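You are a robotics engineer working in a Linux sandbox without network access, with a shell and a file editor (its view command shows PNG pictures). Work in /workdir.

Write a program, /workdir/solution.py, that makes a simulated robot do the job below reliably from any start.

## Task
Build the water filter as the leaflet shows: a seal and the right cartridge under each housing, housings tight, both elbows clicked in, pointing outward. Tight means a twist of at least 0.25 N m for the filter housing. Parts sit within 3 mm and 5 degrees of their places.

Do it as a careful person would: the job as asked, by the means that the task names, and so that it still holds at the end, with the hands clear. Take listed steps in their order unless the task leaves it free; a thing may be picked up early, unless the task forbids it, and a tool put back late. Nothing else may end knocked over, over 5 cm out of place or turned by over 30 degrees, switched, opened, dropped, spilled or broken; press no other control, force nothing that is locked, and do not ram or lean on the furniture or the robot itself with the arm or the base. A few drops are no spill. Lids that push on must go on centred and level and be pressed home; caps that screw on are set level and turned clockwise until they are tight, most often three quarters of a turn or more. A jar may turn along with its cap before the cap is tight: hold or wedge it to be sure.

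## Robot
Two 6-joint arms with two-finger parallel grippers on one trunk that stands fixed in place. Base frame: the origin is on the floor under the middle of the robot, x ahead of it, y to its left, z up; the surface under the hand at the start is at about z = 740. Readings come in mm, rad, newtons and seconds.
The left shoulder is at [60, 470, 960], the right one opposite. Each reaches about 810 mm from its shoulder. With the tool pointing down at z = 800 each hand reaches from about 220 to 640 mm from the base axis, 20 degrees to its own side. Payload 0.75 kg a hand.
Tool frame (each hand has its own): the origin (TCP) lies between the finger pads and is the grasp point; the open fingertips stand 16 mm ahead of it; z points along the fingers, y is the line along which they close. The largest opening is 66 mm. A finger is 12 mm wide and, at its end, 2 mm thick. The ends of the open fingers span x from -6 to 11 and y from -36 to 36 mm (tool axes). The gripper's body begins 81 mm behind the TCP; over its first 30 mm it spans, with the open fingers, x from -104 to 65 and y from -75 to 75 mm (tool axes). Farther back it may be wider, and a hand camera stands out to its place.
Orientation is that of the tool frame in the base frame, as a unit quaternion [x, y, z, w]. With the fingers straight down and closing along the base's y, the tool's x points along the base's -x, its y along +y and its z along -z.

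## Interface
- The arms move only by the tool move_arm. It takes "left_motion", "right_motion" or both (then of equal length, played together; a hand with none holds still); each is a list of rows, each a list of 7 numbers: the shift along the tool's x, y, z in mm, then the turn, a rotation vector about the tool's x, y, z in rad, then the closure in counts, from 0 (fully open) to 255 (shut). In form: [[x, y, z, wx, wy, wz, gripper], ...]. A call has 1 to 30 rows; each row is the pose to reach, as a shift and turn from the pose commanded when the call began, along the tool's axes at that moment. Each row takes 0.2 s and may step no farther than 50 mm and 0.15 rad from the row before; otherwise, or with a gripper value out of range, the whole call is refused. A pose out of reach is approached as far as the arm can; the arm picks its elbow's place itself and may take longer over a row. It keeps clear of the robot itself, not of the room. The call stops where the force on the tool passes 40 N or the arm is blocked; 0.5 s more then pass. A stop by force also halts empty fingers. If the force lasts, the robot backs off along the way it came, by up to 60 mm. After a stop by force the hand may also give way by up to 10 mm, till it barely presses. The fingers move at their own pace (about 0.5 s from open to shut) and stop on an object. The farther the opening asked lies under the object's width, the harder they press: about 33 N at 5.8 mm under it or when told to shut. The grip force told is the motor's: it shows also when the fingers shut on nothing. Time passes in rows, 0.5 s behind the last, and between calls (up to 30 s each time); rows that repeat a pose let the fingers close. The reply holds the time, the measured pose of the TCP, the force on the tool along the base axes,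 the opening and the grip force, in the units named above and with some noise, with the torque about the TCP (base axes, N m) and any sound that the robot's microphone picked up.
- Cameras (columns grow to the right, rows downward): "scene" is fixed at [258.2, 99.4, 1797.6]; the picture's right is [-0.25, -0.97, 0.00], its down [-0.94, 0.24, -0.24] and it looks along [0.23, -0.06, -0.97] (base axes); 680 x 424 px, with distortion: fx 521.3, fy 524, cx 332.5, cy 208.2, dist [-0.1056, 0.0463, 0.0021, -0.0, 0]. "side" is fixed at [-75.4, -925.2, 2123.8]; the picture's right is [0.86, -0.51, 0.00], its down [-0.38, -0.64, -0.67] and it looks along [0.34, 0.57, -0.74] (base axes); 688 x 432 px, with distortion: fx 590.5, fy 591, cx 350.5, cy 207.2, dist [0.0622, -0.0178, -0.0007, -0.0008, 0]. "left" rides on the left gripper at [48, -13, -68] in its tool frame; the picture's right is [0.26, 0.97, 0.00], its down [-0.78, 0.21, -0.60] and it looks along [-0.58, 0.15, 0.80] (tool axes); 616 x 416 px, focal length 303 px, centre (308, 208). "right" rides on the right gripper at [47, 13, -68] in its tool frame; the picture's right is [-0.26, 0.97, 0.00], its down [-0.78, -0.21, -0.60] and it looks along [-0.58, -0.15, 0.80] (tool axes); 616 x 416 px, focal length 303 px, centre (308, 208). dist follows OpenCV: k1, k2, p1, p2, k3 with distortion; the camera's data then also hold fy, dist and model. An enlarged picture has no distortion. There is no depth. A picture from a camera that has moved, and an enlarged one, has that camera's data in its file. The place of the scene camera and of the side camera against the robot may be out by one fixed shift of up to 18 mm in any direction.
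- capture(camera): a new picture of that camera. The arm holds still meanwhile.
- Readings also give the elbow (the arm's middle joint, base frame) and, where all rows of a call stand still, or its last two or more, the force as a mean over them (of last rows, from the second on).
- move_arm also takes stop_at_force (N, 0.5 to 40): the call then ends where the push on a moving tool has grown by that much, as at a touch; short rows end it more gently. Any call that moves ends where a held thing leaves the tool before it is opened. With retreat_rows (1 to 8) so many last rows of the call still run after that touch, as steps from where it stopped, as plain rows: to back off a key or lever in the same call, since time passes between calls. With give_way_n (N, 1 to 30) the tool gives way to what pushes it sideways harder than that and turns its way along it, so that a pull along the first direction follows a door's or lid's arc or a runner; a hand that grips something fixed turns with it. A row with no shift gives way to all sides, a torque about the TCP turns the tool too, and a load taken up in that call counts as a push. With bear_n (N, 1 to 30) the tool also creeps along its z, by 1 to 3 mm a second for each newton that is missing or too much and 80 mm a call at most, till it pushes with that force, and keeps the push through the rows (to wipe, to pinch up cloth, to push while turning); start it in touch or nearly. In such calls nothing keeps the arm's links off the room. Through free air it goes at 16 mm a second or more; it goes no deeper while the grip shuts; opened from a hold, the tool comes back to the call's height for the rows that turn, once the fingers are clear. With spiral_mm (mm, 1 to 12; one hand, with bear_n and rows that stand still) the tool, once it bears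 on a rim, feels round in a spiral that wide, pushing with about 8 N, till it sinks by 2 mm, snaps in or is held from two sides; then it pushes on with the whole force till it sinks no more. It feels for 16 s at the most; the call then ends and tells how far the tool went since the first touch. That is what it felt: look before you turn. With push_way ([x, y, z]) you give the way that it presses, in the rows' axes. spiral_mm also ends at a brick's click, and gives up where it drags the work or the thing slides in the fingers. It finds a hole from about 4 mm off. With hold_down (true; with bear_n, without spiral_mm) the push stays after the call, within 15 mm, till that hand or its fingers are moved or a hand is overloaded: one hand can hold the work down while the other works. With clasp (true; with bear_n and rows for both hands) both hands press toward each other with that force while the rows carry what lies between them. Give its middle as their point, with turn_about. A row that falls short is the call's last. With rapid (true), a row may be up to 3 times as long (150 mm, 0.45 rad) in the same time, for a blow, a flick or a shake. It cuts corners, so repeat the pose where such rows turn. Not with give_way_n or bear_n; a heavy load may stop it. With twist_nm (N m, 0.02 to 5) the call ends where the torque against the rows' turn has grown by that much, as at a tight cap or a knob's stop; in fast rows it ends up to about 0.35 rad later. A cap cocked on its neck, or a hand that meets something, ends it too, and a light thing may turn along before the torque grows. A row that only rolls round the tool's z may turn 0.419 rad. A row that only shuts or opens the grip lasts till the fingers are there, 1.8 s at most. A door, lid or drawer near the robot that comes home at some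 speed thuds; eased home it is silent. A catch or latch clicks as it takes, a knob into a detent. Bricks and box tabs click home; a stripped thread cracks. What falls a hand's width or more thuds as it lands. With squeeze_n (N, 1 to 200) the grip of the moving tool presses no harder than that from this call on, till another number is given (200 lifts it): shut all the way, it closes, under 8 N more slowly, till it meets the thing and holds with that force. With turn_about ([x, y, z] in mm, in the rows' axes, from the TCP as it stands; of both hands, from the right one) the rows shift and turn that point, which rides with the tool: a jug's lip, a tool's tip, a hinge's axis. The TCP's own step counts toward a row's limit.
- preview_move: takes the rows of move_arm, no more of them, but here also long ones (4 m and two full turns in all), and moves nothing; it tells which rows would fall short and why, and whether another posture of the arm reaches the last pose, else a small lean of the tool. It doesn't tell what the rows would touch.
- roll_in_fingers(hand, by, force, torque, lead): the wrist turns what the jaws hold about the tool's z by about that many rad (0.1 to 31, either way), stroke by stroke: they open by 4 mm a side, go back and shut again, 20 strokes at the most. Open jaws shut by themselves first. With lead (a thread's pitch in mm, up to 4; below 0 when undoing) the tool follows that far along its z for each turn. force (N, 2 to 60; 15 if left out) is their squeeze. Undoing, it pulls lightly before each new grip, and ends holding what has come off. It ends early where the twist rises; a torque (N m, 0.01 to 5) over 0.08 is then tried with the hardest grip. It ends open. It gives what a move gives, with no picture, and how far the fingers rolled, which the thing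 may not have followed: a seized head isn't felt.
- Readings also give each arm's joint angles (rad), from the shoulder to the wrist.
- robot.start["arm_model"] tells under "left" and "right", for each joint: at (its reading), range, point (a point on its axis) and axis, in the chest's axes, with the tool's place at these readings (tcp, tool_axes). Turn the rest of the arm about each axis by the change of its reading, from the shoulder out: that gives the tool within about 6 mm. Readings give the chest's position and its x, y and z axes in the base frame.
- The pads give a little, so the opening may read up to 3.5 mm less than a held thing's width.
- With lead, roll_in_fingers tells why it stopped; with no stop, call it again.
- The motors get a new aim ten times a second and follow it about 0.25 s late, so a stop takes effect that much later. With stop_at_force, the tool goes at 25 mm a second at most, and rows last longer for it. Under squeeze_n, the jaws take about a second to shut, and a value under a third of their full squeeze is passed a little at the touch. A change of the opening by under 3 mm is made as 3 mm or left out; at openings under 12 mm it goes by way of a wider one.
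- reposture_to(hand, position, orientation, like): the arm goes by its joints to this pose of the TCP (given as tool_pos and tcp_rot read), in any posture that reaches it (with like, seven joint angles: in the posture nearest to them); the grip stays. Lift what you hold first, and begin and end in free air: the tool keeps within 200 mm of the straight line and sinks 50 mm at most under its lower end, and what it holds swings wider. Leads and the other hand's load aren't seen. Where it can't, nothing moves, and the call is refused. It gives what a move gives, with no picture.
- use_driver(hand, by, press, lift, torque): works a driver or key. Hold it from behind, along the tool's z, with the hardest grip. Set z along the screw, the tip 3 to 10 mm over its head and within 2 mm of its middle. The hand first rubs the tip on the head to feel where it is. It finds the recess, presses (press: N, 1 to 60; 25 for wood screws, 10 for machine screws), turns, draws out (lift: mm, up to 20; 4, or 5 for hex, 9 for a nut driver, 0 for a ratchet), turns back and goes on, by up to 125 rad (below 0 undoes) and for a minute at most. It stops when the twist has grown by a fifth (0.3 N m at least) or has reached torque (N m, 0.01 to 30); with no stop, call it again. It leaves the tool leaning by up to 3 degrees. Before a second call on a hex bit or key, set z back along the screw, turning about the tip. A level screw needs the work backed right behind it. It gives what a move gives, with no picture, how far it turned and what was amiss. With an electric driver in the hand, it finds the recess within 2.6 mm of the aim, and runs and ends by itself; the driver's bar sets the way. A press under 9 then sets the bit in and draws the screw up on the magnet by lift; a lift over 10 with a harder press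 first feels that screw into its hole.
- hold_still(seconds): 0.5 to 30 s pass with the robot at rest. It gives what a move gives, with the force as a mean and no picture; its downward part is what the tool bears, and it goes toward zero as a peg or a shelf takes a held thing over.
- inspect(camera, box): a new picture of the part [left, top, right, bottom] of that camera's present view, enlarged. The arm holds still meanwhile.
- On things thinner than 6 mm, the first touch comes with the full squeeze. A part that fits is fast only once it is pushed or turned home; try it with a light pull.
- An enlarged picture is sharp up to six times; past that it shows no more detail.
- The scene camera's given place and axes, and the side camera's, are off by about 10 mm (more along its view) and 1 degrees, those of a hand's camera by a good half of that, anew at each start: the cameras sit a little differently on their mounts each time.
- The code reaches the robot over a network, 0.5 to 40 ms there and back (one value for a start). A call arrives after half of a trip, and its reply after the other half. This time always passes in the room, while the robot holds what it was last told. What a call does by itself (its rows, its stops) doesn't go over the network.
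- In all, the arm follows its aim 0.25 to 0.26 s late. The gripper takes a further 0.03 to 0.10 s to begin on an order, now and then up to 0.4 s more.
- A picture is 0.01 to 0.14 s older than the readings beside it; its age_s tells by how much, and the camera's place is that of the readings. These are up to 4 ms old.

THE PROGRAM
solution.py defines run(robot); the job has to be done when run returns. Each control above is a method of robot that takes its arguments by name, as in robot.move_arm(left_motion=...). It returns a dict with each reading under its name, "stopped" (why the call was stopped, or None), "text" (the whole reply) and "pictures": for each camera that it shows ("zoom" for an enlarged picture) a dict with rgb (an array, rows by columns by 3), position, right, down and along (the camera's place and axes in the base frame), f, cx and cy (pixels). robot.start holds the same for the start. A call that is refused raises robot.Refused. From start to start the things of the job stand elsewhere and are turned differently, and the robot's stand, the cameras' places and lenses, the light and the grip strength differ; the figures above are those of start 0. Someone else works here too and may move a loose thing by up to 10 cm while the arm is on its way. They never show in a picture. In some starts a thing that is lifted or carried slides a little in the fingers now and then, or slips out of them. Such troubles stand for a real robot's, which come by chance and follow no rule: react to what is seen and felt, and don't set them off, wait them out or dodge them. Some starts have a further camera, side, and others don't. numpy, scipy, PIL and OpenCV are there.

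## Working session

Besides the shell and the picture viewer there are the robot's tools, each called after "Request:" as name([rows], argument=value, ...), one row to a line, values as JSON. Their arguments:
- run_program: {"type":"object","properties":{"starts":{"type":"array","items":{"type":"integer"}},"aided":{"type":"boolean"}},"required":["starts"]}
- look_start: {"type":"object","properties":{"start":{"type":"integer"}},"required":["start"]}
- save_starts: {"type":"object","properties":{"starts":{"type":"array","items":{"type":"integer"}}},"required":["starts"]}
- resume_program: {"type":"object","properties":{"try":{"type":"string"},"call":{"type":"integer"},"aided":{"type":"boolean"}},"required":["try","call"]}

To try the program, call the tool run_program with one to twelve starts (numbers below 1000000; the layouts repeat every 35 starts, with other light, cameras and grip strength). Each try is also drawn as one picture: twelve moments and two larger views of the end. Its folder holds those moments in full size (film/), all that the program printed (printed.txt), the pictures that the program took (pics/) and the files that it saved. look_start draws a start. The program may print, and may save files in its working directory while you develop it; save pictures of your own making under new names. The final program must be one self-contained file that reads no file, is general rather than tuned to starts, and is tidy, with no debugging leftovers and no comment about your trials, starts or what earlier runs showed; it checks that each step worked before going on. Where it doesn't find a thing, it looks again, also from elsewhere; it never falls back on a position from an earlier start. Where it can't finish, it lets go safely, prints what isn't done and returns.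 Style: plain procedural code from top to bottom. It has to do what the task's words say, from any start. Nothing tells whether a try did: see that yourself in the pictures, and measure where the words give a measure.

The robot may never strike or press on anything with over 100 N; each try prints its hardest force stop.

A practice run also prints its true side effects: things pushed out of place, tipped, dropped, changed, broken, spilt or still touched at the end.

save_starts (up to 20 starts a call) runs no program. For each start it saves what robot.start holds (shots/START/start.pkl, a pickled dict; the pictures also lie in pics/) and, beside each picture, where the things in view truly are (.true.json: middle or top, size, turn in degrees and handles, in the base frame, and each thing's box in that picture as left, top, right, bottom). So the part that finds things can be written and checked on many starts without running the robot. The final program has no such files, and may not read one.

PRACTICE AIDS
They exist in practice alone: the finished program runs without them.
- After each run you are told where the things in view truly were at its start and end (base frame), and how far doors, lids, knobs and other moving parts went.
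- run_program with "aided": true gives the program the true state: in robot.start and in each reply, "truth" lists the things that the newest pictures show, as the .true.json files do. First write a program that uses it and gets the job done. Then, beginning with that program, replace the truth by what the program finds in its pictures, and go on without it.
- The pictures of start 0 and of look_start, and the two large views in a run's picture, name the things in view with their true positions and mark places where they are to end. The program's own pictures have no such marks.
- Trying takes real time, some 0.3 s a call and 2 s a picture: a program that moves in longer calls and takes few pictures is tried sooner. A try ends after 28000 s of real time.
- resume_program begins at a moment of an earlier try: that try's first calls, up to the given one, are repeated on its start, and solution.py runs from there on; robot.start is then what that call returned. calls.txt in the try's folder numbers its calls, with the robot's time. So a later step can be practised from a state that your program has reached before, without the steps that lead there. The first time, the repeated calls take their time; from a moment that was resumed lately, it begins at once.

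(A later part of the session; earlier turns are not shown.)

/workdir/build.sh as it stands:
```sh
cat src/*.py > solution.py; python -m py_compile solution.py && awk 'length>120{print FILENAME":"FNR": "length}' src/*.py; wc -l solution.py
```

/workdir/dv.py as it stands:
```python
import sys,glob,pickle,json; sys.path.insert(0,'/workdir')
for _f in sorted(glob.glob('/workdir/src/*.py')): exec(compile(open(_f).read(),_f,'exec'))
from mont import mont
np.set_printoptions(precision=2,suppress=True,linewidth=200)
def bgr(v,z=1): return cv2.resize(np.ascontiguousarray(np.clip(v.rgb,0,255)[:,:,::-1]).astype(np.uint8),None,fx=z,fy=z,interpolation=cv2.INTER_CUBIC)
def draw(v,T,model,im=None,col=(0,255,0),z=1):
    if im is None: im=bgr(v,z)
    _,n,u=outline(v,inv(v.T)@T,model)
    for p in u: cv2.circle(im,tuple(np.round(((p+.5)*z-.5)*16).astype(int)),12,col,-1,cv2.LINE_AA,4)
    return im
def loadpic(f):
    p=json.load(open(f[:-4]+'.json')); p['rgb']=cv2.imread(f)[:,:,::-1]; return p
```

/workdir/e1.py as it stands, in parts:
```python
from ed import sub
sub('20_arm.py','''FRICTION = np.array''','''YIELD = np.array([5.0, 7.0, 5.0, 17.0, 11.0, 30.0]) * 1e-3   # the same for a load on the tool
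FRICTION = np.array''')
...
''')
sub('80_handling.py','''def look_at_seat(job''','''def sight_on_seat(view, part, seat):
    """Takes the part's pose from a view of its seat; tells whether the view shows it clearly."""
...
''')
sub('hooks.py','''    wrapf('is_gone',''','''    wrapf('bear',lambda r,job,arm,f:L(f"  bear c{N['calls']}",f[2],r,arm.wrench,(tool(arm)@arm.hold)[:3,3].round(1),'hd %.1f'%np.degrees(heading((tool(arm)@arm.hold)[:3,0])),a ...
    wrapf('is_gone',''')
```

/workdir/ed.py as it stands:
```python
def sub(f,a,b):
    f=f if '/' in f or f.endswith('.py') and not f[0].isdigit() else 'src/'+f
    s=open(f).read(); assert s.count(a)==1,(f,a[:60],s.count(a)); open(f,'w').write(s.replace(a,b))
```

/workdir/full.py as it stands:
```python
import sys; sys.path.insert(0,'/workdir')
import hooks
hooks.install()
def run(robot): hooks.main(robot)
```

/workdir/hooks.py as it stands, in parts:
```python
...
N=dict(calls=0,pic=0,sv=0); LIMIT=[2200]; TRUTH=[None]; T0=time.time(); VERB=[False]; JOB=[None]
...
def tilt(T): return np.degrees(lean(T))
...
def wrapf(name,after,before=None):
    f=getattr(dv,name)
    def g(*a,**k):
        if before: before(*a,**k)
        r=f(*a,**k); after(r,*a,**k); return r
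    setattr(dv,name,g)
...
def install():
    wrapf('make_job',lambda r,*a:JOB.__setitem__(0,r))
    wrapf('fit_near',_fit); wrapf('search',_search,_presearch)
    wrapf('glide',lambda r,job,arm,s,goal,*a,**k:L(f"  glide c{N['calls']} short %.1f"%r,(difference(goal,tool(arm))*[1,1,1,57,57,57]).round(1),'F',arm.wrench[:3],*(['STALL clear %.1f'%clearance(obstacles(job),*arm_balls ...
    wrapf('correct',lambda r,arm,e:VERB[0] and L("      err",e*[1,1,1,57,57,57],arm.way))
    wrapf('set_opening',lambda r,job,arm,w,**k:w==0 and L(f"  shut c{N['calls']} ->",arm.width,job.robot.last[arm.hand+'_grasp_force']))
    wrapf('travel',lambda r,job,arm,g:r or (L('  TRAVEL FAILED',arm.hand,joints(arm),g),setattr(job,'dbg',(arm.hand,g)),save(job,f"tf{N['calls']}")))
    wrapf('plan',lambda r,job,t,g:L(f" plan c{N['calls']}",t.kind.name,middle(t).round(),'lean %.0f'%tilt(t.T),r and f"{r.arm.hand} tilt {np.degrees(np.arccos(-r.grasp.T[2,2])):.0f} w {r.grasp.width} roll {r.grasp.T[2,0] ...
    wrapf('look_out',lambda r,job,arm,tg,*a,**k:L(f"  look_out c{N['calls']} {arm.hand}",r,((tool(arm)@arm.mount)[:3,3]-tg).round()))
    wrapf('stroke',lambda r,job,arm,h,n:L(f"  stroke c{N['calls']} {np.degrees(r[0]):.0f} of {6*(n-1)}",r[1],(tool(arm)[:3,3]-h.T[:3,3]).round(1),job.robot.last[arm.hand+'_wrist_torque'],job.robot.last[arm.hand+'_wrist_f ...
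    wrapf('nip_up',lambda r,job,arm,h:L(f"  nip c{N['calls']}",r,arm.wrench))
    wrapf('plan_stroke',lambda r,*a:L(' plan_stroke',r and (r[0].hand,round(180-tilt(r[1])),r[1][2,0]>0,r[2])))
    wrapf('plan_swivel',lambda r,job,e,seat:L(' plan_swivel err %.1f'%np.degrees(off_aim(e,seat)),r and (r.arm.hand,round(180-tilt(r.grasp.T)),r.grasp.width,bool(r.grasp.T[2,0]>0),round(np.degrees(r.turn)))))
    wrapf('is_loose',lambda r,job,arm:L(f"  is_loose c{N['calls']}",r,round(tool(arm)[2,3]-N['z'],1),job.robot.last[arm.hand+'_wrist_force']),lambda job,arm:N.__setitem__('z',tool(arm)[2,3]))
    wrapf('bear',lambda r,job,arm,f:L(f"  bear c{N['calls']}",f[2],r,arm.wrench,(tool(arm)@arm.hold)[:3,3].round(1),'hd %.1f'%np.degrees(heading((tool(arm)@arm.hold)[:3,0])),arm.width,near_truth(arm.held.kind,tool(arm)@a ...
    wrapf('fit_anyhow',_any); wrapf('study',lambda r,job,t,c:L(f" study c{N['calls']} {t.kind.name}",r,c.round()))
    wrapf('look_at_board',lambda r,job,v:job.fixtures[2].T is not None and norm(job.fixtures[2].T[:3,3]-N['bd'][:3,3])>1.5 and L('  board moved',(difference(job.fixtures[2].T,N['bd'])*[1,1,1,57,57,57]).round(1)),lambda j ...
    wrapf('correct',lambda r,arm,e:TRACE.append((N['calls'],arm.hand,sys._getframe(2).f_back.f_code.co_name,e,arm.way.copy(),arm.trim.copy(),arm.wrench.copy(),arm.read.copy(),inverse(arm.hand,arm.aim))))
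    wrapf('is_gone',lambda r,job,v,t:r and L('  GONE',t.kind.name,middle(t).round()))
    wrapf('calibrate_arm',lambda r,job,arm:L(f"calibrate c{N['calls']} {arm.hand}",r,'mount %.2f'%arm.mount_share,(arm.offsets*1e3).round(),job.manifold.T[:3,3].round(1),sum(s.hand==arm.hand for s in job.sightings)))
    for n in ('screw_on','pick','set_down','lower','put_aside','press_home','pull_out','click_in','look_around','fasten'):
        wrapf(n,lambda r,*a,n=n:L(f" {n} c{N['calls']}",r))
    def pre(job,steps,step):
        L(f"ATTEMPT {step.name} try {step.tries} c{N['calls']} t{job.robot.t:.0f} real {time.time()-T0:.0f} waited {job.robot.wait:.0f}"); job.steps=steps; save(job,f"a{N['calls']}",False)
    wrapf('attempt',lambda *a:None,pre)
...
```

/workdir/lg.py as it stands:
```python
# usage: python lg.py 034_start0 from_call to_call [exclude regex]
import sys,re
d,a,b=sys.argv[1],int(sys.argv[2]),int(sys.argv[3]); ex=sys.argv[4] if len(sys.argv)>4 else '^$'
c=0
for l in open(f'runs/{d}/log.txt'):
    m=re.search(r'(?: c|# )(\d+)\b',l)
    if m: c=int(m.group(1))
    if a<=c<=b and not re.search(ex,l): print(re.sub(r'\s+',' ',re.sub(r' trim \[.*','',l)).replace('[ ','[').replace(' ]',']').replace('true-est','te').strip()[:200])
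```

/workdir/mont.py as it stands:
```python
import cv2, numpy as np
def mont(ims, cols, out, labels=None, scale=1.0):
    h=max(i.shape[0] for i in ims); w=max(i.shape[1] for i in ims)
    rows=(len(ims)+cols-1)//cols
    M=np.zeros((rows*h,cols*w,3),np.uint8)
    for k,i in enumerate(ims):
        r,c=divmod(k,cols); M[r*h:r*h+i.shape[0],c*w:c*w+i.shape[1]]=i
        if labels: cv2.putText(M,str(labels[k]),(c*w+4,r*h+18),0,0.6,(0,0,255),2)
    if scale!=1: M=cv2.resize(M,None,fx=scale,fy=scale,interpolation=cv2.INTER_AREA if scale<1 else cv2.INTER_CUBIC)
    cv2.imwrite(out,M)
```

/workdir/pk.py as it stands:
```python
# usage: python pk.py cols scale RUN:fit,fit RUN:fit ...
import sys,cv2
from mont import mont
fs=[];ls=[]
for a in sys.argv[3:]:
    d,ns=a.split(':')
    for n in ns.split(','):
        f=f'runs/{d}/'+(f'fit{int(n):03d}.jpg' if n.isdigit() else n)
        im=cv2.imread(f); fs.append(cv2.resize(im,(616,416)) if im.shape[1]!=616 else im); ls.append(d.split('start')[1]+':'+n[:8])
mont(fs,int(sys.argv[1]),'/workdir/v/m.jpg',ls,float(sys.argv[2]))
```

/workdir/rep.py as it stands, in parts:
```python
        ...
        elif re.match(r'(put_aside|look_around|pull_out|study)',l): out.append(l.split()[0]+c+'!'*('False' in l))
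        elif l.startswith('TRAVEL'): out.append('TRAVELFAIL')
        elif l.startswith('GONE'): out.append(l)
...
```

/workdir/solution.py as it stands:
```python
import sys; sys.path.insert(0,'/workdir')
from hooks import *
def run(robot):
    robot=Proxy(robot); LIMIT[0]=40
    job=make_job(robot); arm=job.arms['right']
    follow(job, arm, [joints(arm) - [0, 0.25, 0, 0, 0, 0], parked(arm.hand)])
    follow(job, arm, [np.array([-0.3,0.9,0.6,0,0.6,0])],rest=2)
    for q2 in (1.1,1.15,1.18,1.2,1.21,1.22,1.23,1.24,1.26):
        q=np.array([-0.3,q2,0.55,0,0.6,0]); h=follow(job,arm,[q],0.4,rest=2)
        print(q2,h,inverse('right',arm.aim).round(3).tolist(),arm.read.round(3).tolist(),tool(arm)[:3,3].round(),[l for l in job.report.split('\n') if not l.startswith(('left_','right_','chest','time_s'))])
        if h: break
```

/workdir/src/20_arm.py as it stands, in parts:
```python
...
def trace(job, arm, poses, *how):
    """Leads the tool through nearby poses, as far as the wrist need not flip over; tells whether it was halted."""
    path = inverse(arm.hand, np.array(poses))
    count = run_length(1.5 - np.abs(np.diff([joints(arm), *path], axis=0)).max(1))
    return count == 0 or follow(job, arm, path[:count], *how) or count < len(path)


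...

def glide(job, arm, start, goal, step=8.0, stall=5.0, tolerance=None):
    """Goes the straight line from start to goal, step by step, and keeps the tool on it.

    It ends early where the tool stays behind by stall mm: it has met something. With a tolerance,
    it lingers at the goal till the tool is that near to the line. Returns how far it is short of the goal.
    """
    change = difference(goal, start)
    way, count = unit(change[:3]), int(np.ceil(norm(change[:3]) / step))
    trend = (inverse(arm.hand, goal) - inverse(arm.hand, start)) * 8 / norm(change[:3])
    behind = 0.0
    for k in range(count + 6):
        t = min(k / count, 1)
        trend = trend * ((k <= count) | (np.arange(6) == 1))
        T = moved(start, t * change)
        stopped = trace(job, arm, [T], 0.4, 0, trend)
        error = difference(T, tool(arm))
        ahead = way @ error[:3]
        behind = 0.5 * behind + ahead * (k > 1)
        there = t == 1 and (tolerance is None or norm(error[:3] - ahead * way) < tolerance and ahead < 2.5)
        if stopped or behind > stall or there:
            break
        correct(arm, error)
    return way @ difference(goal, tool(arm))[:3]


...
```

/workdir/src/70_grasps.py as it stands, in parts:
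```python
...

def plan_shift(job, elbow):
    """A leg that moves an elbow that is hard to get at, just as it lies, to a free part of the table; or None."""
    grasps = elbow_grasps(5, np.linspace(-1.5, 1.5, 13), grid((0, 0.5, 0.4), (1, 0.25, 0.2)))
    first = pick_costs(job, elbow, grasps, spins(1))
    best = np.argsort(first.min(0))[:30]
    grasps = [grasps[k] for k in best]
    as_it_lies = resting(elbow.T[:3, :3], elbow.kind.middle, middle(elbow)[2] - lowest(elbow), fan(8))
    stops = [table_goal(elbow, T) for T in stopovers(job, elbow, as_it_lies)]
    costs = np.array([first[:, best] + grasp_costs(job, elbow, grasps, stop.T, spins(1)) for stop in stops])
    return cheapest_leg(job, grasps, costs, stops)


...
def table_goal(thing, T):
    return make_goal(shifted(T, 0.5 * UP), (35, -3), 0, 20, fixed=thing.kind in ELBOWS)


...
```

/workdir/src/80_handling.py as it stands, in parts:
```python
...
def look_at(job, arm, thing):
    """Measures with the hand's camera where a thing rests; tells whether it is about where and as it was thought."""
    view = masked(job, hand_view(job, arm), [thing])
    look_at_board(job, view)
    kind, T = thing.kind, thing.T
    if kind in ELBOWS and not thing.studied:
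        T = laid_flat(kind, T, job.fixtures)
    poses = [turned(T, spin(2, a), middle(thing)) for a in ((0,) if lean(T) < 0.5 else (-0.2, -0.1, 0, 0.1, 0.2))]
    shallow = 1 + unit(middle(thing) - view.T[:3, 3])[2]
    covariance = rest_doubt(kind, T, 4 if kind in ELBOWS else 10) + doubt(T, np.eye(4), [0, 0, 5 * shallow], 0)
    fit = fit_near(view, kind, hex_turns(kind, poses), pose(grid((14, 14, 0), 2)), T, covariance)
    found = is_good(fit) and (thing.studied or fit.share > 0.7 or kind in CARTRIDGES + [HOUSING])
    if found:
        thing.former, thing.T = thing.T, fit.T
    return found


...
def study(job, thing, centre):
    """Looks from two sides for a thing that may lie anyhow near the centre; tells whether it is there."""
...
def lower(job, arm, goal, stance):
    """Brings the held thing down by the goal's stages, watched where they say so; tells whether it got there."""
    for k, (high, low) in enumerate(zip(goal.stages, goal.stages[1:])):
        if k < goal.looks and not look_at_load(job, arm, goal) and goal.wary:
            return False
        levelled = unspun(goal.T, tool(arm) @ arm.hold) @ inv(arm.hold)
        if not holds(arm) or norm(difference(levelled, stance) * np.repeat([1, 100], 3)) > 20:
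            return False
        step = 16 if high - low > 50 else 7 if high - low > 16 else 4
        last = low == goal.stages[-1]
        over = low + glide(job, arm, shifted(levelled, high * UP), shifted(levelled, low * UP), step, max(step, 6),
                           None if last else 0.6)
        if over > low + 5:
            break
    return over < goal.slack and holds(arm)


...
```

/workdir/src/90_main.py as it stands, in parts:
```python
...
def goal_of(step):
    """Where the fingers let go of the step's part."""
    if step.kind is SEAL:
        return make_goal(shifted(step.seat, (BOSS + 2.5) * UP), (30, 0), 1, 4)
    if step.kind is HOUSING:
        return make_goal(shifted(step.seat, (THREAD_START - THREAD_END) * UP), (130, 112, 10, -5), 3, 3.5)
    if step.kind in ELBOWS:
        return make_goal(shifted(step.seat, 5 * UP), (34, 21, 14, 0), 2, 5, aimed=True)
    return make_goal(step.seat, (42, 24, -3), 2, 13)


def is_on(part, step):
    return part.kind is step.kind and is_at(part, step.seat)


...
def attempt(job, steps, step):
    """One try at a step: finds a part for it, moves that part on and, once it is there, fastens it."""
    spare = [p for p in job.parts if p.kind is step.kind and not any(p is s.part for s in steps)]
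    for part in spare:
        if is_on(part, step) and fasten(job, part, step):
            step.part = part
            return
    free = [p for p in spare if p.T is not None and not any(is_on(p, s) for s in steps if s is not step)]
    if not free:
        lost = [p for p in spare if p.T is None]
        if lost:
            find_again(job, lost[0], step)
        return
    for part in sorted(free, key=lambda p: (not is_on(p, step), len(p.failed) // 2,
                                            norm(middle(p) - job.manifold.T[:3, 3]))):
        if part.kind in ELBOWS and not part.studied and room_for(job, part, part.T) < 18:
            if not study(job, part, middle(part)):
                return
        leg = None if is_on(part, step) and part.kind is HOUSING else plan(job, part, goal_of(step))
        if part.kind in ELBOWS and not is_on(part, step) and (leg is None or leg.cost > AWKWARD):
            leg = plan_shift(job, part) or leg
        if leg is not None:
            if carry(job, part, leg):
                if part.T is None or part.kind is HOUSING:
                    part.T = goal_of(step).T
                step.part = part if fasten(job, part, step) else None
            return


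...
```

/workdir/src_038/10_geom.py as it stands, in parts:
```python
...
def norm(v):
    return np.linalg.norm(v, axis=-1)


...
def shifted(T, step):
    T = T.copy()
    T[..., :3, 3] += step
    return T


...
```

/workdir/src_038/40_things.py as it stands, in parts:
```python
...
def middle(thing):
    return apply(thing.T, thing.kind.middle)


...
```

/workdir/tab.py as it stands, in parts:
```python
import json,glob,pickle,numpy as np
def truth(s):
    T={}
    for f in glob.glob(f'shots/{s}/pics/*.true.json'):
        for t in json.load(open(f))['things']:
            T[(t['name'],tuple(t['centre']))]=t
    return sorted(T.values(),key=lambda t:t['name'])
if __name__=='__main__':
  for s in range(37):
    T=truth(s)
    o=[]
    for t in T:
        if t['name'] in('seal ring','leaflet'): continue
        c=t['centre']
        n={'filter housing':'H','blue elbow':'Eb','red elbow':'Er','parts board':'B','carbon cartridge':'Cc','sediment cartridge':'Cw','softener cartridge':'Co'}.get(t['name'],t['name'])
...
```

```bash
cd /workdir && python lg.py 038_start8 241 254 "look_out|glide" | cut -c1-190; python lg.py 038_start8 450 475 "look_out|glide" | cut -c1-190; python lg.py 038_start10 522 547 "look_out|glide" | cut -c1-190; python pk.py 3 0.75 038_start8:22,34,36 038_start10:22,40,42
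```

```text
ATTEMPT housing at the outlet end try 1 c241 t391 real 697 waited 381
plan c241 housing [603. 145. 768.] lean 91 left tilt 70 w 55.2 roll False cost 6.1 to [478. -90. 791.] final True
fit22 c243 look_at share 0.00 n 0 moved [-0.2 -0.4 -0.] [0. -0.1 0.3] lean 90.8 | te [7.9 -81.8 1.] tilt 90 yaw 10.0
fit23 c247 anyhow share 0.33 n 71 at [603.2 102.7 769.4] par 44 lean 90.2 hd 13.2 | te [5.8 -27.8 -0.4] tilt 90 yaw 10.0
study c247 housing False [603. 145. 768.]
pick c247 False
search2 c252 [('housing', ([611.0, 56.0, 768.0], 0.75))]
ATTEMPT housing at the outlet end try 2 c252 t409 real 719 waited 398
plan c252 housing [611. 56. 768.] lean 91 left tilt 60 w 55.2 roll False cost 8.1 to [478. -90. 791.] final True
fit24 c254 look_at share 0.99 n 98 moved [0.5 0.1 1.4] [-5.4 31.3 -0.4] lean 90.8 | te [-0.8 7.1 -0.5] tilt 90 yaw 10.0
ATTEMPT housing at the inlet end try 1 c450 t842 real 1207 waited 877
plan c450 housing [632. 396. 768.] lean 91 left tilt 110 w 55.2 roll False cost 7.8 to [272. 4. 770.] final False
fit34 c452 look_at share 0.28 n 18 moved [3.3 0.6 0.8] [-12.7 6.8 -0.4] lean 91.1 | te [-7.1 6.8 0.8] tilt 90 yaw 3.0
fit35 c456 anyhow share 0.80 n 192 at [631.4 396. 770.5] par 71 lean 89.9 hd -118.4 | te [-3.7 6.8 -1.5] tilt 90 yaw 3.0
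study c456 housing True [632. 396. 768.]
pick c456 False
ATTEMPT housing at the inlet end try 2 c461 t861 real 1232 waited 899
plan c461 housing [631. 396. 771.] lean 90 left tilt 100 w 55.2 roll False cost 8.6 to [272. 4. 770.] final False
fit36 c463 look_at share 0.36 n 32 moved [-1. 0.7 0.1] [0.1 -0.2 -0.1] lean 89.8 | te [-2.7 6.1 -1.7] tilt 90 yaw 3.0
fit37 c467 anyhow share 0.81 n 197 at [631.4 396.1 770.4] par 70 lean 89.9 hd -118.3 | te [-3.6 6.8 -1.4] tilt 90 yaw 3.0
study c467 housing True [631. 396. 771.]
pick c467 False
ATTEMPT housing at the inlet end try 3 c472 t879 real 1257 waited 920
plan c472 housing [631. 396. 770.] lean 90 left tilt 100 w 55.2 roll False cost 9.0 to [272. 4. 770.] final False
fit38 c474 look_at share 0.68 n 80 moved [0.5 0. -0.1] [-5.1 3.1 0.2] lean 90.2 | te [-4.1 6.8 -1.2] tilt 90 yaw 3.0
ATTEMPT housing at the inlet end try 1 c522 t957 real 1358 waited 1020
plan c522 housing [646. 425. 768.] lean 90 left tilt 120 w 55.2 roll False cost 8.0 to [272. 4. 770.] final False
fit40 c524 look_at share 0.48 n 32 moved [0.4 -1. 0.9] [1.4 0.6 -1.1] lean 90.2 | te [-5.1 6.1 0.] tilt 90 yaw 55.0
fit41 c528 anyhow share 0.85 n 216 at [646.8 422.4 769.4] par 68 lean 90.4 hd -67.6 | te [-5.3 7.2 -0.4] tilt 90 yaw 55.0
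study c528 housing True [646. 425. 768.]
pick c528 False
ATTEMPT housing at the inlet end try 2 c533 t976 real 1387 waited 1045
plan c533 housing [647. 422. 769.] lean 90 left tilt 110 w 55.2 roll False cost 8.7 to [272. 4. 770.] final False
fit42 c535 look_at share 0.49 n 46 moved [-0.1 1.1 -0.5] [-2.6 -1. 0.3] lean 90.5 | te [-5.2 6.1 0.1] tilt 90 yaw 55.0
fit43 c539 anyhow share 0.86 n 217 at [646.6 422.4 769.] par 82 lean 90.2 hd -68.6 | te [-5.1 7.2 0.1] tilt 90 yaw 55.0
study c539 housing True [647. 422. 769.]
pick c539 False
ATTEMPT housing at the inlet end try 3 c544 t996 real 1415 waited 1068
plan c544 housing [647. 422. 769.] lean 90 left tilt 100 w 55.2 roll False cost 9.1 to [272. 4. 770.] final False
fit44 c546 look_at share 0.64 n 76 moved [0.1 0.8 0.3] [-3.5 -1.4 0.5] lean 90.3 | te [-5.2 6.4 -0.2] tilt 90 yaw 55.0
```

View /workdir/v/m.jpg

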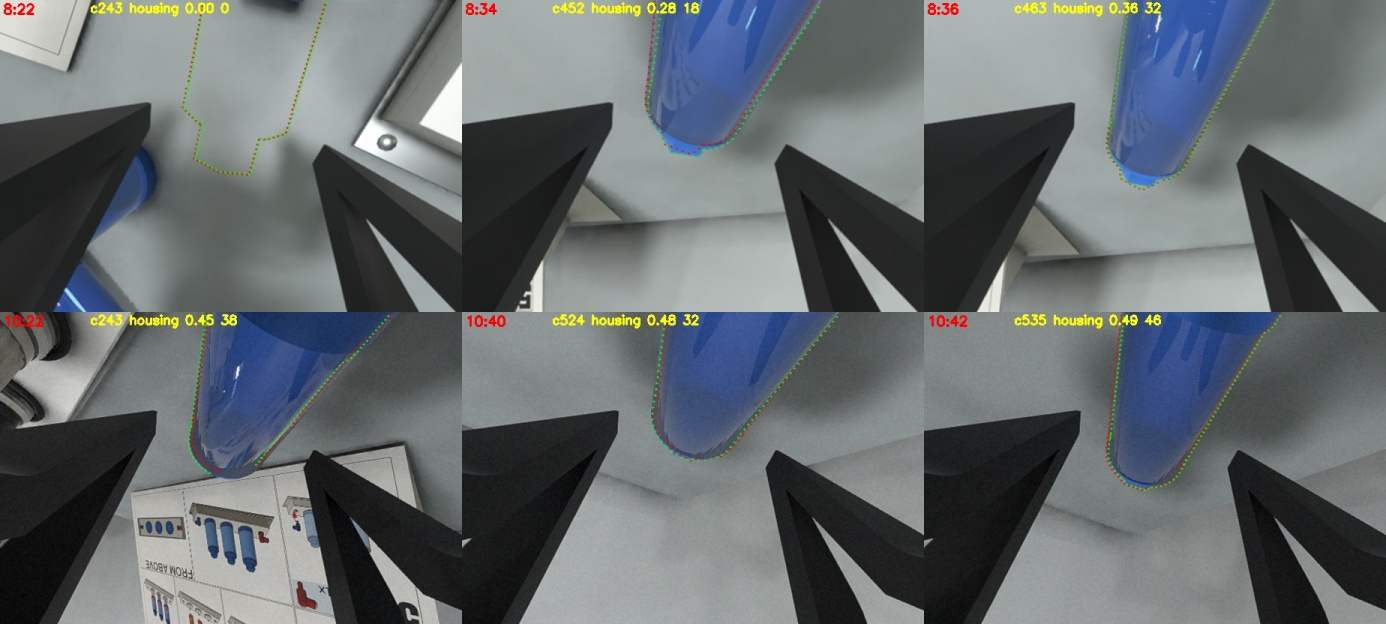

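```bash
cd /workdir && python lg.py 038_start10 374 432 "shut" | cut -c1-170; python lg.py 038_start7 239 282 "shut" | cut -c1-170
```

```text
ATTEMPT housing at the middle try 1 c374 t686 real 1017 waited 685
plan c374 housing [658. 303. 805.] lean 0 left tilt 30 w 55.2 roll False cost 0.4 to [479. -5. 791.] final True
fit31 c376 look_at share 0.93 n 111 moved [1.3 -1.5 0.1] [-0.2 0. 23.3] lean 0.4 | te [-4.1 7.1 -0.1] tilt 0 yaw -128.0
glide c383 short 1.1 [1.6 -0.5 -0.4 -0.1 0.1 -0.1] F [-11.2 3. 2.3]
pick c385 True
look_out c387 right True [-231. -71. 99.]
fit32 c388 look_at_load share 0.93 n 105 moved [1. -1.2 -0.6] [0.1 0. 0.7] lean 0.8 | te [0.4 4.9 -0.2] tilt 1 yaw -163.0
glide c395 short 8.5 [0.4 1.7 -8.5 0.8 0.4 0.2] F [7.1 -8.5 1.4] STALL clear 60.0
lower c395 False
look_out c398 right True [-113. -216. 100.]
fit33 c399 look_at_load share 0.93 n 104 moved [0. 0.6 -0.4] [0.5 -0. 2.7] lean 0.3 | te [0.5 4.1 -0.] tilt 0 yaw -168.0
glide c402 short 13.6 [0.1 -0.9 -13.6 0.5 0.2 0.1] F [9.3 -8. 2.9] STALL clear 60.0
lower c402 False
look_out c404 right True [-230. -69. 100.]
fit34 c405 look_at_load share 0.96 n 109 moved [0.2 -0.4 0.3] [-0.3 -0. 5.8] lean 0.8 | te [-0.4 4.3 -0.2] tilt 1 yaw -171.0
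glide c410 short 6.4 [-0.2 -0.7 -6.4 0.2 0.5 0.1] F [-4.2 4.9 -6.4] STALL clear 60.0
lower c410 False
look_out c413 right True [-109. -213. 100.]
fit35 c414 look_at_load share 0.92 n 107 moved [-0.1 0.2 -0.2] [0.2 0.1 5.6] lean 0.8 | te [0.3 4.3 0.7] tilt 1 yaw -167.0
glide c418 short 7.7 [-0.1 -0. -7.7 0.8 0.5 0.2] F [8.3 -7.3 3.] STALL clear 60.0
lower c418 False
look_out c421 right True [-230. -69. 99.]
fit36 c422 look_at_load share 0.93 n 105 moved [0.6 -0.4 0.5] [-0.1 -0.5 -0.1] lean 0.3 | te [-0.7 5.1 0.4] tilt 1 yaw -168.0
glide c428 short 1.5 [0. -0.2 -1.5 0.2 0.1 0.] F [13.3 -11.4 2.3]
fit37 c429 look_at_load share 0.93 n 109 moved [0.1 0.2 -0.4] [0.2 -0.2 0.9] lean 0.3 | te [-0.2 4.4 -0.2] tilt 0 yaw -168.0
ATTEMPT housing at the outlet end try 1 c239 t396 real 687 waited 386
plan c239 housing [640. 168. 768.] lean 90 left tilt 60 w 55.2 roll True cost 9.0 to [483. -136. 791.] final True
fit22 c241 look_at share 0.85 n 112 moved [0.7 -0.6 1.1] [-12.3 -7.2 -0.1] lean 90.4 | te [-5.9 0.6 -0.6] tilt 90 yaw -118.0
glide c248 short 0.6 [0.6 0.7 -0.3 0.1 -0.1 -0.2] F [-13.4 8.2 3.9]
pick c250 True
look_out c253 right True [-113. -147. 77.]
fit23 c254 look_at_load share 0.99 n 79 moved [0.3 0.3 0.5] [-0.3 -0.3 0.9] lean 0.7 | te [-2.6 1.8 0.4] tilt 1 yaw 98.0
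glide c257 short 16.6 [-0.3 -0.5 -16.6 1. 0.5 -0.1] F [6.5 -7.4 1.7] STALL clear 60.0
lower c257 False
look_out c259 right True [-239. -32. 102.]
fit24 c260 look_at_load share 0.96 n 103 moved [0.1 0.3 0.8] [0. 0. 0.7] lean 0.3 | te [-3. 1.6 0.3] tilt 0 yaw 97.0
glide c266 short 6.3 [0. -0.2 -6.3 0.3 0.3 0.1] F [-7.8 8.9 -4.7] STALL clear 60.0
lower c266 False
look_out c269 right True [-111. -150. 77.]
fit25 c270 look_at_load share 0.97 n 78 moved [0.3 -0.4 -0.6] [-0.1 0.1 -5.7] lean 0.3 | te [-3. 1.7 0.6] tilt 0 yaw 97.0
glide c279 short 3.1 [-0.1 -0.1 -3.1 0.3 0.5 0.2] F [3.3 -3.5 -2.9]
fit26 c280 look_at_load share 0.94 n 84 moved [0.1 0.6 -0.2] [0.2 -0.1 4.1] lean 0.6 | te [-3.5 1.7 1.1] tilt 1 yaw 96.0
```

```bash
cd /workdir && cat > trc.py <<'E'
from hooks import *
np.set_printoptions(precision=1,suppress=True,linewidth=200)
tr=pickle.load(open(f'runs/{sys.argv[1]}/trace.pkl','rb')); p=None
for t in tr:
    if int(sys.argv[2])<=t[0]<=int(sys.argv[3]):
        print(t[0],'err',t[3][:3],'F',t[6][:3],'way',t[4].astype(int)[[1,2,4]],'trim',t[5][[1,2,4]]*1e3,'aim-read',(t[8]-t[7])[[1,2,4]]*1e3,'dq',None if p is None else (t[7]-p)[[1,2,4]]*1e3); p=t[7]
np.set_printoptions(precision=2); print(p)
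E
python trc.py 038_start10 388 440; python trc.py 038_start7 254 280
```

```text
389 err [ 2.5 -0.8  0.8] F [ 14.  -15.2   3.1] way [-1  1 -1] trim [ 4.7 -9.2  3.7] aim-read [-29.5 -29.7   4.6] dq None
390 err [ 1.5 -0.4 -3.3] F [ 11.8 -13.1   3.6] way [-1  1 -1] trim [ 7.1 -9.3  1.8] aim-read [-30.5 -15.8  -5.4] dq [  0.2   7.2 -10.9]
391 err [ 1.4 -0.2 -0.6] F [ 12.2 -14.6   2.2] way [-1  1 -1] trim [  8.9 -11.4   1.6] aim-read [-31.  -18.4  -5.4] dq [ -1.5  30.6 -25.6]
392 err [-0.1 -1.5  0.3] F [ 12.8 -13.8   1.2] way [-1  1 -1] trim [ 10.6 -14.7   2.5] aim-read [-29.1 -23.8  -2.7] dq [ -3.6  29.6 -25.6]
393 err [-0.7 -1.5 -4.1] F [-0.8  1.9 -6.8] way [-1 -1  1] trim [ 12.1 -12.1  -1. ] aim-read [-27.1 -30.1  -6.9] dq [ -0.3 -12.8   8.6]
394 err [ 1.1 -0.1  1.1] F [ 15.1 -13.4   1.9] way [-1  1 -1] trim [ 14.  -16.9   1.9] aim-read [-24.2 -30.8   2. ] dq [ -1.4  19.1 -15.8]
400 err [ 3.6 -0.6 -0.1] F [ 14.9 -16.1   4.1] way [-1  1 -1] trim [ 5.4 -9.1  2.5] aim-read [-28.8 -27.7   0.1] dq [ 11.8 -85.7  83.4]
401 err [ 1.9 -0.9 -5.7] F [ 10.6 -11.6   4.2] way [-1  1 -1] trim [ 9.5 -9.5  0. ] aim-read [-23.9 -20.4  -4.6] dq [ -5.2  14.2 -17.6]
406 err [ 3.  -2.7 -1.2] F [ 1.4 -1.6 -3.8] way [-1  1 -1] trim [  8.  -12.4   3. ] aim-read [-21.  -38.9   3.8] dq [ 10.7 -28.1  38.5]
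407 err [ 1.7 -1.5 -6. ] F [ 10.3 -10.8   4.5] way [-1  1 -1] trim [ 12.8 -13.6   0.8] aim-read [-19.3 -26.5  -2.7] dq [ -0.3   7.3 -15.7]
408 err [ 1.3 -1.3 -0.5] F [ 12.4 -12.5   2.4] way [-1  1 -1] trim [ 16.8 -20.1   3.2] aim-read [-18.  -38.1   4. ] dq [ -1.7  40.  -33. ]
409 err [ 0.6 -0.5 -3.3] F [ 11.9 -10.1   2.7] way [-1  1 -1] trim [ 19.  -20.1   2.1] aim-read [-18.  -29.2  -1.1] dq [ -0.2  12.2 -15.7]
415 err [ 2.9 -2.7 -0.3] F [ 14.9 -14.5   3.5] way [-1  1 -1] trim [  8.5 -14.6   5.4] aim-read [-17.7 -48.   12.9] dq [-15.6 -23.8  29.3]
416 err [ 1.9 -2.  -4.9] F [ 11.1 -11.4   3.2] way [-1  1 -1] trim [ 14.8 -19.7   5.6] aim-read [-14.2 -40.1   7. ] dq [ -0.9   8.1 -13.4]
417 err [ 1.3 -1.4 -2.5] F [ 11.4 -12.3   2.7] way [-1  1 -1] trim [ 19.7 -25.6   7.6] aim-read [-11.6 -46.4  11.4] dq [ -0.8  29.6 -27.9]
423 err [ 2.  -3.2  0.4] F [-0.4  0.5 -5.1] way [-1  1 -1] trim [  6.5 -11.5   2.6] aim-read [-27.1 -31.3  -2.1] dq [ 19.3 -69.9  72.9]
424 err [ 1.4 -1.4 -0.9] F [ 14.1 -15.2   3.5] way [-1  1 -1] trim [ 10.4 -17.3   3.9] aim-read [-25.3 -32.5   1.4] dq [ -1.5  21.1 -26. ]
425 err [ 0.3 -0.4 -4.7] F [ 11.5 -12.    3. ] way [-1  1 -1] trim [ 12.  -14.6   1.1] aim-read [-25.7 -19.9  -4.4] dq [ -0.6  10.7 -16.8]
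426 err [ 0.1 -0.6 -0.2] F [ 13.6 -13.3   2. ] way [-1  1 -1] trim [ 13.1 -16.3   1.7] aim-read [-27.1 -24.8  -2.1] dq [ -1.   34.9 -28.2]
427 err [-0.2 -1.2 -2.3] F [ 2.1 -1.2 -4.2] way [-1 -1  1] trim [ 14.5 -15.8  -0.2] aim-read [-25.7 -35.5  -5.3] dq [-0.3 -6.8  7.2]
430 err [2.  0.2 5.7] F [ 2.6 -3.2  1.8] way [ 1  1 -1] trim [ 16.7 -27.    7.4] aim-read [  8.1 -50.   13.7] dq [ -1.6  27.5 -21.8]
431 err [0.7 0.3 2.8] F [ 3.  -3.2  3. ] way [ 1  1 -1] trim [ 16.7 -30.6  10.2] aim-read [  3.8 -40.3   7.9] dq [  0.5  38.6 -39.5]
432 err [ 0.7 -0.5  3.4] F [ 5.2 -4.2  1.5] way [ 1  1 -1] trim [ 17.  -35.1  12.9] aim-read [  3.4 -44.    8.1] dq [ -1.3  51.7 -46.9]
433 err [-0.   0.2 -1.6] F [1.4 0.2 2.2] way [ 1  1 -1] trim [ 17.3 -33.8  11.9] aim-read [  5.7 -37.9   6.2] dq [ -0.2  34.7 -42. ]
434 err [-1.5  0.4 -2.6] F [ 0.3 -1.   2.2] way [ 1  1 -1] trim [ 15.9 -28.1   8.3] aim-read [  1.6 -24.7  -1.8] dq [  9.4  28.  -37.4]
435 err [-1.6  0.9 -2.2] F [ 1.3 -0.5  2.2] way [ 1  1 -1] trim [ 14.  -21.9   5. ] aim-read [ -1.3 -18.   -4.5] dq [  9.1  34.2 -43.2]
436 err [ 0.   0.7 -0.6] F [1.5 0.2 2.3] way [ 1  1 -1] trim [ 13.8 -20.9   4.9] aim-read [  1.5 -25.3   0.8] dq [  5.3  44.6 -49.2]
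437 err [0.5 1.  0.7] F [ 0.7 -0.7  2.9] way [ 1  1 -1] trim [ 12.5 -19.2   3.9] aim-read [ -3.  -19.3  -5.6] dq [ 16.6  22.2 -32.8]
438 err [1.5 1.4 2.5] F [ 1.2 -1.4  1.8] way [ 1  1 -1] trim [ 11.1 -20.    5.4] aim-read [ -4.3 -24.5   0.5] dq [-0.   6.9 -7. ]
439 err [ 0.4 -1.7  5.6] F [-0.3  0.3 -0.9] way [1 1 1] trim [ 10.  -24.7   8.7] aim-read [ -6.1 -32.    5.9] dq [ 0.5  6.7 -0.5]
[ 0.79  0.72  1.08  0.18  0.88 -0.37]
255 err [ 0.1 -3.1 -5.8] F [-0.5  0.8 -2.8] way [-1  1 -1] trim [ 6.2 -4.3 -2.4] aim-read [-28.7 -19.5  -9.4] dq None
256 err [ 0.1 -1.4 -6.1] F [  9.1 -10.6   1.2] way [-1  1 -1] trim [10.9 -6.5 -2.4] aim-read [-23.7 -25.3   1.6] dq [ -1.6  26.9 -33.6]
261 err [ 0.4 -1.   1. ] F [ 16.5 -18.6   0.8] way [-1  1 -1] trim [ 2.9 -6.5  2.8] aim-read [-37.1 -24.5   3.4] dq [ 18.6 -35.6  34.2]
262 err [ 0.1 -0.2 -4.9] F [ 12.9 -15.    1. ] way [-1  1 -1] trim [ 4.3 -3.8  0.9] aim-read [-37.5  -9.6  -2.9] dq [  0.1   4.7 -11.2]
263 err [ 0.8  0.2 -5.4] F [ 11.2 -12.8   1.2] way [-1  1 -1] trim [ 5.8 -0.8 -1.9] aim-read [-36.6  -5.   -8.5] dq [ -1.6  21.9 -15.5]
264 err [ 0.3 -0.4 -3.8] F [ 10.  -12.8   0.8] way [-1  1 -1] trim [ 7.7 -0.  -3.6] aim-read [-34.6  -6.4  -9.5] dq [ -1.3  26.3 -19.9]
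265 err [-0.7 -1.2  1.8] F [ 13.3 -13.2  -0.7] way [-1  1 -1] trim [ 9.3 -5.7  0.3] aim-read [-31.7 -24.6   5.4] dq [ -1.1  18.9 -16.7]
271 err [0.9 1.2 0.9] F [ 14.8 -17.5   0.7] way [-1  1 -1] trim [-1.3  1.1  0.2] aim-read [-50.1  -0.3  -6.9] dq [  21.1 -107.    88.9]
272 err [0.6 0.6 1.1] F [ 12.3 -15.8  -0.2] way [-1  1 -1] trim [-2.3  1.7 -0.5] aim-read [-51.5   1.9 -11.2] dq [ -3.5  25.8 -16. ]
273 err [0.6 0.5 1.1] F [ 15.7 -19.4  -0.4] way [-1  1 -1] trim [-3.2  2.3 -1.2] aim-read [-52.2   2.3 -12.1] dq [ -2.5  24.6 -19.1]
274 err [-0.2 -0.7  0.6] F [ 16.7 -18.9  -0.2] way [-1  1 -1] trim [-2.4  0.4 -0.7] aim-read [-47.2  -6.7  -5.9] dq [ -7.1  31.9 -25.1]
275 err [ 0.6  0.4 -4.8] F [ 12.4 -12.7  -1.8] way [-1 -1  1] trim [-1.7  4.4 -3.7] aim-read [-46.  -12.8  -8.4] dq [ -0.5 -11.8   6.5]
276 err [-0.3 -1.   1.4] F [ 13.4 -15.9  -1.1] way [-1  1 -1] trim [-0.1 -0.3 -1.1] aim-read [-42.3 -14.9  -0.7] dq [ -3.   22.1 -14.2]
277 err [-0.3 -1.1 -1.8] F [-3.2  0.9 -5.2] way [-1 -1  1] trim [ 1.6 -0.9 -2.4] aim-read [-41.8 -22.2  -6.8] dq [  1.1 -13.4  12.1]
278 err [-0.7 -0.5 -4.8] F [ 2.   0.3 -4.2] way [-1 -1 -1] trim [ 2.8  2.1 -4.6] aim-read [-39.5 -18.4  -9.1] dq [-0.6 -4.4 -2.3]
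279 err [-0.1 -0.1 -3.1] F [ 3.3 -3.5 -2.9] way [-1  1 -1] trim [ 4.1  2.8 -4.7] aim-read [-37.7  -7.   -5.1] dq [-0.6  7.7 -6.3]
[0.86 0.89 0.67 0.56 0.66 2.53]
```

```bash
cd /workdir && python - <<'E'
import glob,re
for d in sorted(glob.glob('runs/03[78]_start*')):
    L=[re.sub(r'\s+',' ',l).strip() for l in open(d+'/log.txt')]; cur=''; n=0
    for i,l in enumerate(L):
        if l.startswith('ATTEMPT'): cur=l.split()[1][:4]
        if l.startswith(('pick c','lower c','look_out')) and not (l.startswith('lower') and 'False' in l): n=0
        if l.startswith('glide'): n+=1
        if l.startswith('lower') and 'False' in l: print(d[5:].replace('_start',':'),cur,'stage',n,L[i-1][:75].replace('glide ','')); n=0
E
```

```text
037:15 seal stage 1 c120 short 13.9 [ -1.6 -3.6 -13.9 -0.9 0.6 -0.1] F [-0.5 0.1 2.6] STA
037:15 blue stage 3 c851 short 8.8 [-0.9 -0.2 -8.8 -0.3 0. 0. ] F [-11.4 -10.6 9.9] STALL
037:18 seal stage 1 c90 short 12.2 [ -1.8 -1.9 -12.2 -0.7 0.4 0.1] F [-2.5 -1.6 2.6] STAL
037:19 hous stage 2 c319 short 92.3 [ -3.2 -1.7 -92.3 -0.6 2. -0.7] F [ 2.3 5.6 12.1] STA
037:19 hous stage 2 c334 short 69.5 [ 0.2 0.3 -69.5 -0.7 0.4 -0.1] F [0.5 1.8 2.9] STALL 
037:19 hous stage 2 c346 short 93.4 [ -4.6 -0.8 -93.4 -0.8 2.2 -0.4] F [ 3.2 7. 12.1] STA
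037:22 hous stage 2 c503 short 92.2 [ -1.8 1.1 -92.2 0.6 1.9 0.4] F [-0.6 1.8 10. ] STALL
037:22 blue stage 3 c788 short 10.5 [ -2. -0.8 -10.5 -0.2 0.7 0.1] F [-4.8 -2.3 4.7] STAL
037:23 seal stage 1 c146 short 5.8 [-1.7 -2. -5.8 -0.9 0.4 -0. ] F [2. 1.7 2.9] STALL cle
037:23 hous stage 1 c551 short 17.7 [ 0.2 0.8 -17.7 0.7 1.2 0.1] F [ 3.6 -1.1 2.9] STALL 
037:28 sedi stage 2 c257 short 21.7 [ -2.4 1.6 -21.7 0.4 0.7 0. ] F [ 0.1 -2.3 5. ] STALL
037:33 carb stage 2 c186 short 21.1 [ -1.1 -2.3 -21.1 -1. 0.5 -0.2] F [7.4 9.4 8.8] STALL
037:33 carb stage 2 c204 short 17.5 [ -1.7 -0.4 -17.5 -0.7 0.6 0.3] F [3.9 3.6 1.2] STALL
037:33 carb stage 2 c216 short 21.1 [ -1. -1.5 -21.1 -0.5 0.2 -0. ] F [1.6 1.6 5.9] STALL
037:60 carb stage 2 c217 short 25.4 [ -3.6 -3. -25.4 -0.9 1.3 -0.1] F [ 5.8 4.3 12.1] STA
037:60 sedi stage 1 c261 short 13.6 [ -0.2 0.6 -13.6 0.5 0.4 0. ] F [ 4. -5. 3.6] STALL c
037:60 sedi stage 1 c271 short 10.3 [ -1.3 1.1 -10.3 0.5 0.7 -0. ] F [-6. 7.2 -1.5] STALL
037:60 red stage 3 c717 short 11.3 [ -2. 0.9 -11.3 0.6 0.4 -0.1] F [-11. 7.7 7.4] STALL 
037:60 blue stage 2 c856 short 6.2 [-1.7 -0.2 -6.2 -0.1 0.4 -0.2] F [-1. 1.4 1.2] STALL c
037:60 blue stage 3 c878 short 9.4 [-1.8 -0.1 -9.4 -0.7 0.4 0.2] F [3.2 0.6 9.1] STALL cl
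037:9 seal stage 0 fit7 c115 look_at_load share 0.39 n 32 moved [1.5 1. 3.6] [ 1.5 -0.6 -0.1] 
037:9 seal stage 0 fit8 c118 look_at_load share 0.43 n 47 moved [3.2 2.2 3.8] [ 1.1 1.5 -0.2] 
037:9 seal stage 0 fit9 c121 look_at_load share 0.44 n 46 moved [-3.5 -2.9 5. ] [-3. 3.9 0.2] 
037:9 red stage 3 c632 short 10.5 [ -1.3 0.2 -10.5 0.7 0.6 -0. ] F [-6.9 1.2 10.3] STAL
037:9 red stage 3 c654 short 10.4 [ -2. 0.9 -10.4 0.6 0.8 -0.1] F [-6.6 1.3 10.6] STALL
037:9 red stage 3 c676 short 9.3 [-1.3 0.1 -9.3 0.2 0.6 0.1] F [-1.4 1. 7.6] STALL clea
038:10 hous stage 1 c395 short 8.5 [ 0.4 1.7 -8.5 0.8 0.4 0.2] F [ 7.1 -8.5 1.4] STALL cl
038:10 hous stage 1 c402 short 13.6 [ 0.1 -0.9 -13.6 0.5 0.2 0.1] F [ 9.3 -8. 2.9] STALL 
038:10 hous stage 1 c410 short 6.4 [-0.2 -0.7 -6.4 0.2 0.5 0.1] F [-4.2 4.9 -6.4] STALL c
038:10 hous stage 1 c418 short 7.7 [-0.1 -0. -7.7 0.8 0.5 0.2] F [ 8.3 -7.3 3. ] STALL cl
038:10 hous stage 3 c612 short 8.7 [-0.2 1. -8.7 0.7 -0.1 0.1] F [-14.5 7.3 9.1] STALL cl
038:10 red stage 2 c761 short 6.2 [-1.6 0.5 -6.2 0.3 0.6 -0.1] F [-6.6 2.8 3. ] STALL cl
038:10 red stage 3 c782 short 9.2 [-0.3 -0. -9.2 0.6 0.5 0.2] F [-2.4 2.3 7. ] STALL cle
038:11 hous stage 3 c319 short 13.9 [ -0.9 2.1 -13.9 1.1 0.3 -0. ] F [0. 0.9 1.6] STALL c
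038:11 red stage 2 c680 short 6.3 [-1.6 -0.1 -6.3 -0.1 0.7 0.1] F [-5.9 1.8 2.4] STALL c
038:12 seal stage 1 c91 short 4.5 [-1.9 -1.8 -4.5 -0.5 0.4 -0.1] F [2. 1.6 3.7] STALL cle
038:13 red stage 3 c608 short 11.3 [ -3. 1.5 -11.3 0.6 0.8 -0.2] F [-4.7 1.8 8.4] STALL 
038:14 hous stage 2 c518 short 91.7 [ -1.5 3. -91.7 2.4 1.4 -0.2] F [ 7.1 -3.5 13.4] STAL
038:28 seal stage 1 c117 short 12.8 [ -1.5 -0.8 -12.8 -0.3 0.6 0.1] F [0.4 0.7 3.7] STALL
038:3 carb stage 2 c191 short 19.4 [ -2.8 4.3 -19.4 1.4 1. 0.1] F [ 6.6 -8.9 10.9] STALL
038:3 blue stage 3 c765 short 11.0 [ -2.6 -1.2 -11. -0.9 0.6 0.2] F [-3.3 -1.4 8.5] STAL
038:6 seal stage 1 c57 short 4.1 [-1. -1.4 -4.1 -0.5 0.3 0.3] F [2.3 3.3 3.4] STALL clea
038:7 hous stage 1 c257 short 16.6 [ -0.3 -0.5 -16.6 1. 0.5 -0.1] F [ 6.5 -7.4 1.7] STAL
038:7 hous stage 1 c266 short 6.3 [ 0. -0.2 -6.3 0.3 0.3 0.1] F [-7.8 8.9 -4.7] STALL cl
```

```bash
cd /workdir && python - <<'E'
from ed import sub
sub('20_arm.py','stall=5.0, tolerance=None):','stall=5.0, tolerance=np.inf):')
sub('20_arm.py','''    It ends early where the tool stays behind by stall mm: it has met something. With a tolerance,
    it lingers at the goal till the tool is that near to the line. Returns how far it is short of the goal.
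''','''    It ends early where the tool is pushed back and stays behind by stall mm, or stays twice as far behind.
    It lingers at the goal till the tool is within the tolerance of the line. Returns how far it is short of the goal.
''')
sub('20_arm.py','''        there = t == 1 and (tolerance is None or norm(error[:3] - ahead * way) < tolerance and ahead < 2.5)
        if stopped or behind > stall or there:
''','''        there = t == 1 and ahead < 2.5 and norm(error[:3] - ahead * way) < tolerance
        if stopped or there or behind > stall * (1 if way @ arm.wrench[:3] < -5.5 else 2):
''')
sub('80_handling.py','''        last = low == goal.stages[-1]
        over = low + glide(job, arm, shifted(levelled, high * UP), shifted(levelled, low * UP), step, max(step, 6),
                           None if last else 0.6)
        if over > low + 5:
''','''        over = low + glide(job, arm, shifted(levelled, high * UP), shifted(levelled, low * UP), step, max(step, 6),
                           np.inf if low == goal.stages[-1] else 0.6)
        if over > low + 7:
''')
sub('70_grasps.py','(35, -3), 0, 20','(35, -2), 0, 20')
sub('90_main.py','(42, 24, -3), 2, 13','(42, 24, -2), 2, 13')
sub('80_handling.py','''        thing.former, thing.T = thing.T, fit.T
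    return found''','''        thing.former, thing.T = thing.T, fit.T
    return found or thing.studied and kind is HOUSING and fit.share > 0.25''')
sub('90_main.py','''            leg = plan_shift(job, part) or leg
''','''            leg = plan_shift(job, part) or leg
        if leg is None and not part.studied and not is_on(part, step):
            study(job, part, middle(part))
''')
s=open('hooks.py').read()
if 'plan_shift' not in s:
    s=s.replace("    wrapf('look_out'","""    wrapf('plan_shift',lambda r,job,t:L(f" SHIFT c{N['calls']}",r and f"{r.arm.hand} tilt {180-tilt(t.T@r.grasp.T):.0f} w {r.grasp.width} cost {r.cost:.1f} to {r.goal.T[:3,3].round()}"))
    wrapf('look_out'""",1); open('hooks.py','w').write(s)
s=open('rep.py').read()
s=s.replace("        elif l.startswith('TRAVEL')","        elif l.startswith('SHIFT'): out.append('SHIFT'+'!'*l.endswith('None'))\n        elif l.startswith('TRAVEL')"); open('rep.py','w').write(s)
E
sed -n '/^def attempt/,/^def next_step/p' src/90_main.py
```

```text
def attempt(job, steps, step):
    """One try at a step: finds a part for it, moves that part on and, once it is there, fastens it."""
    spare = [p for p in job.parts if p.kind is step.kind and not any(p is s.part for s in steps)]
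    for part in spare:
        if is_on(part, step) and fasten(job, part, step):
            step.part = part
            return
    free = [p for p in spare if p.T is not None and not any(is_on(p, s) for s in steps if s is not step)]
    if not free:
        lost = [p for p in spare if p.T is None]
        if lost:
            find_again(job, lost[0], step)
        return
    for part in sorted(free, key=lambda p: (not is_on(p, step), len(p.failed) // 2,
                                            norm(middle(p) - job.manifold.T[:3, 3]))):
        if part.kind in ELBOWS and not part.studied and room_for(job, part, part.T) < 18:
            if not study(job, part, middle(part)):
                return
        leg = None if is_on(part, step) and part.kind is HOUSING else plan(job, part, goal_of(step))
        if part.kind in ELBOWS and not is_on(part, step) and (leg is None or leg.cost > AWKWARD):
            leg = plan_shift(job, part) or leg
        if leg is None and not part.studied and not is_on(part, step):
            study(job, part, middle(part))
        if leg is not None:
            if carry(job, part, leg):
                if part.T is None or part.kind is HOUSING:
                    part.T = goal_of(step).T
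                step.part = part if fasten(job, part, step) else None
            return


def next_step(steps):
```

```bash
cd /workdir && sh build.sh && cp full.py solution.py && rm -rf src_040 && cp -r src src_040 && python -c "import hooks; hooks.install(); print('ok')" && python sim.py 17 20 29
```

```text
2136 solution.py
ok
17 r40(4) r20(2) r0(2) l40(1) l20(0) l10(0) l70(6)/r25 l70(3)/l21 l70(2)/l25 r90(10)>l60 r90(15)>r50
20 r40(4) r20(3) r0(2) l40(1) l20(0) l0(0) l70(3)/r25 l70(4)/l23 l50(1)/l25 r90(12)>l60 r90(17)>r50
29 r0(14)>l10 r40(4) r20(2) l20(0) l10(0) l0(0) l70(6)/l19 l50(1)/l25 l20(0)/l25 r90(11)>l60 r120(13)>r60
```

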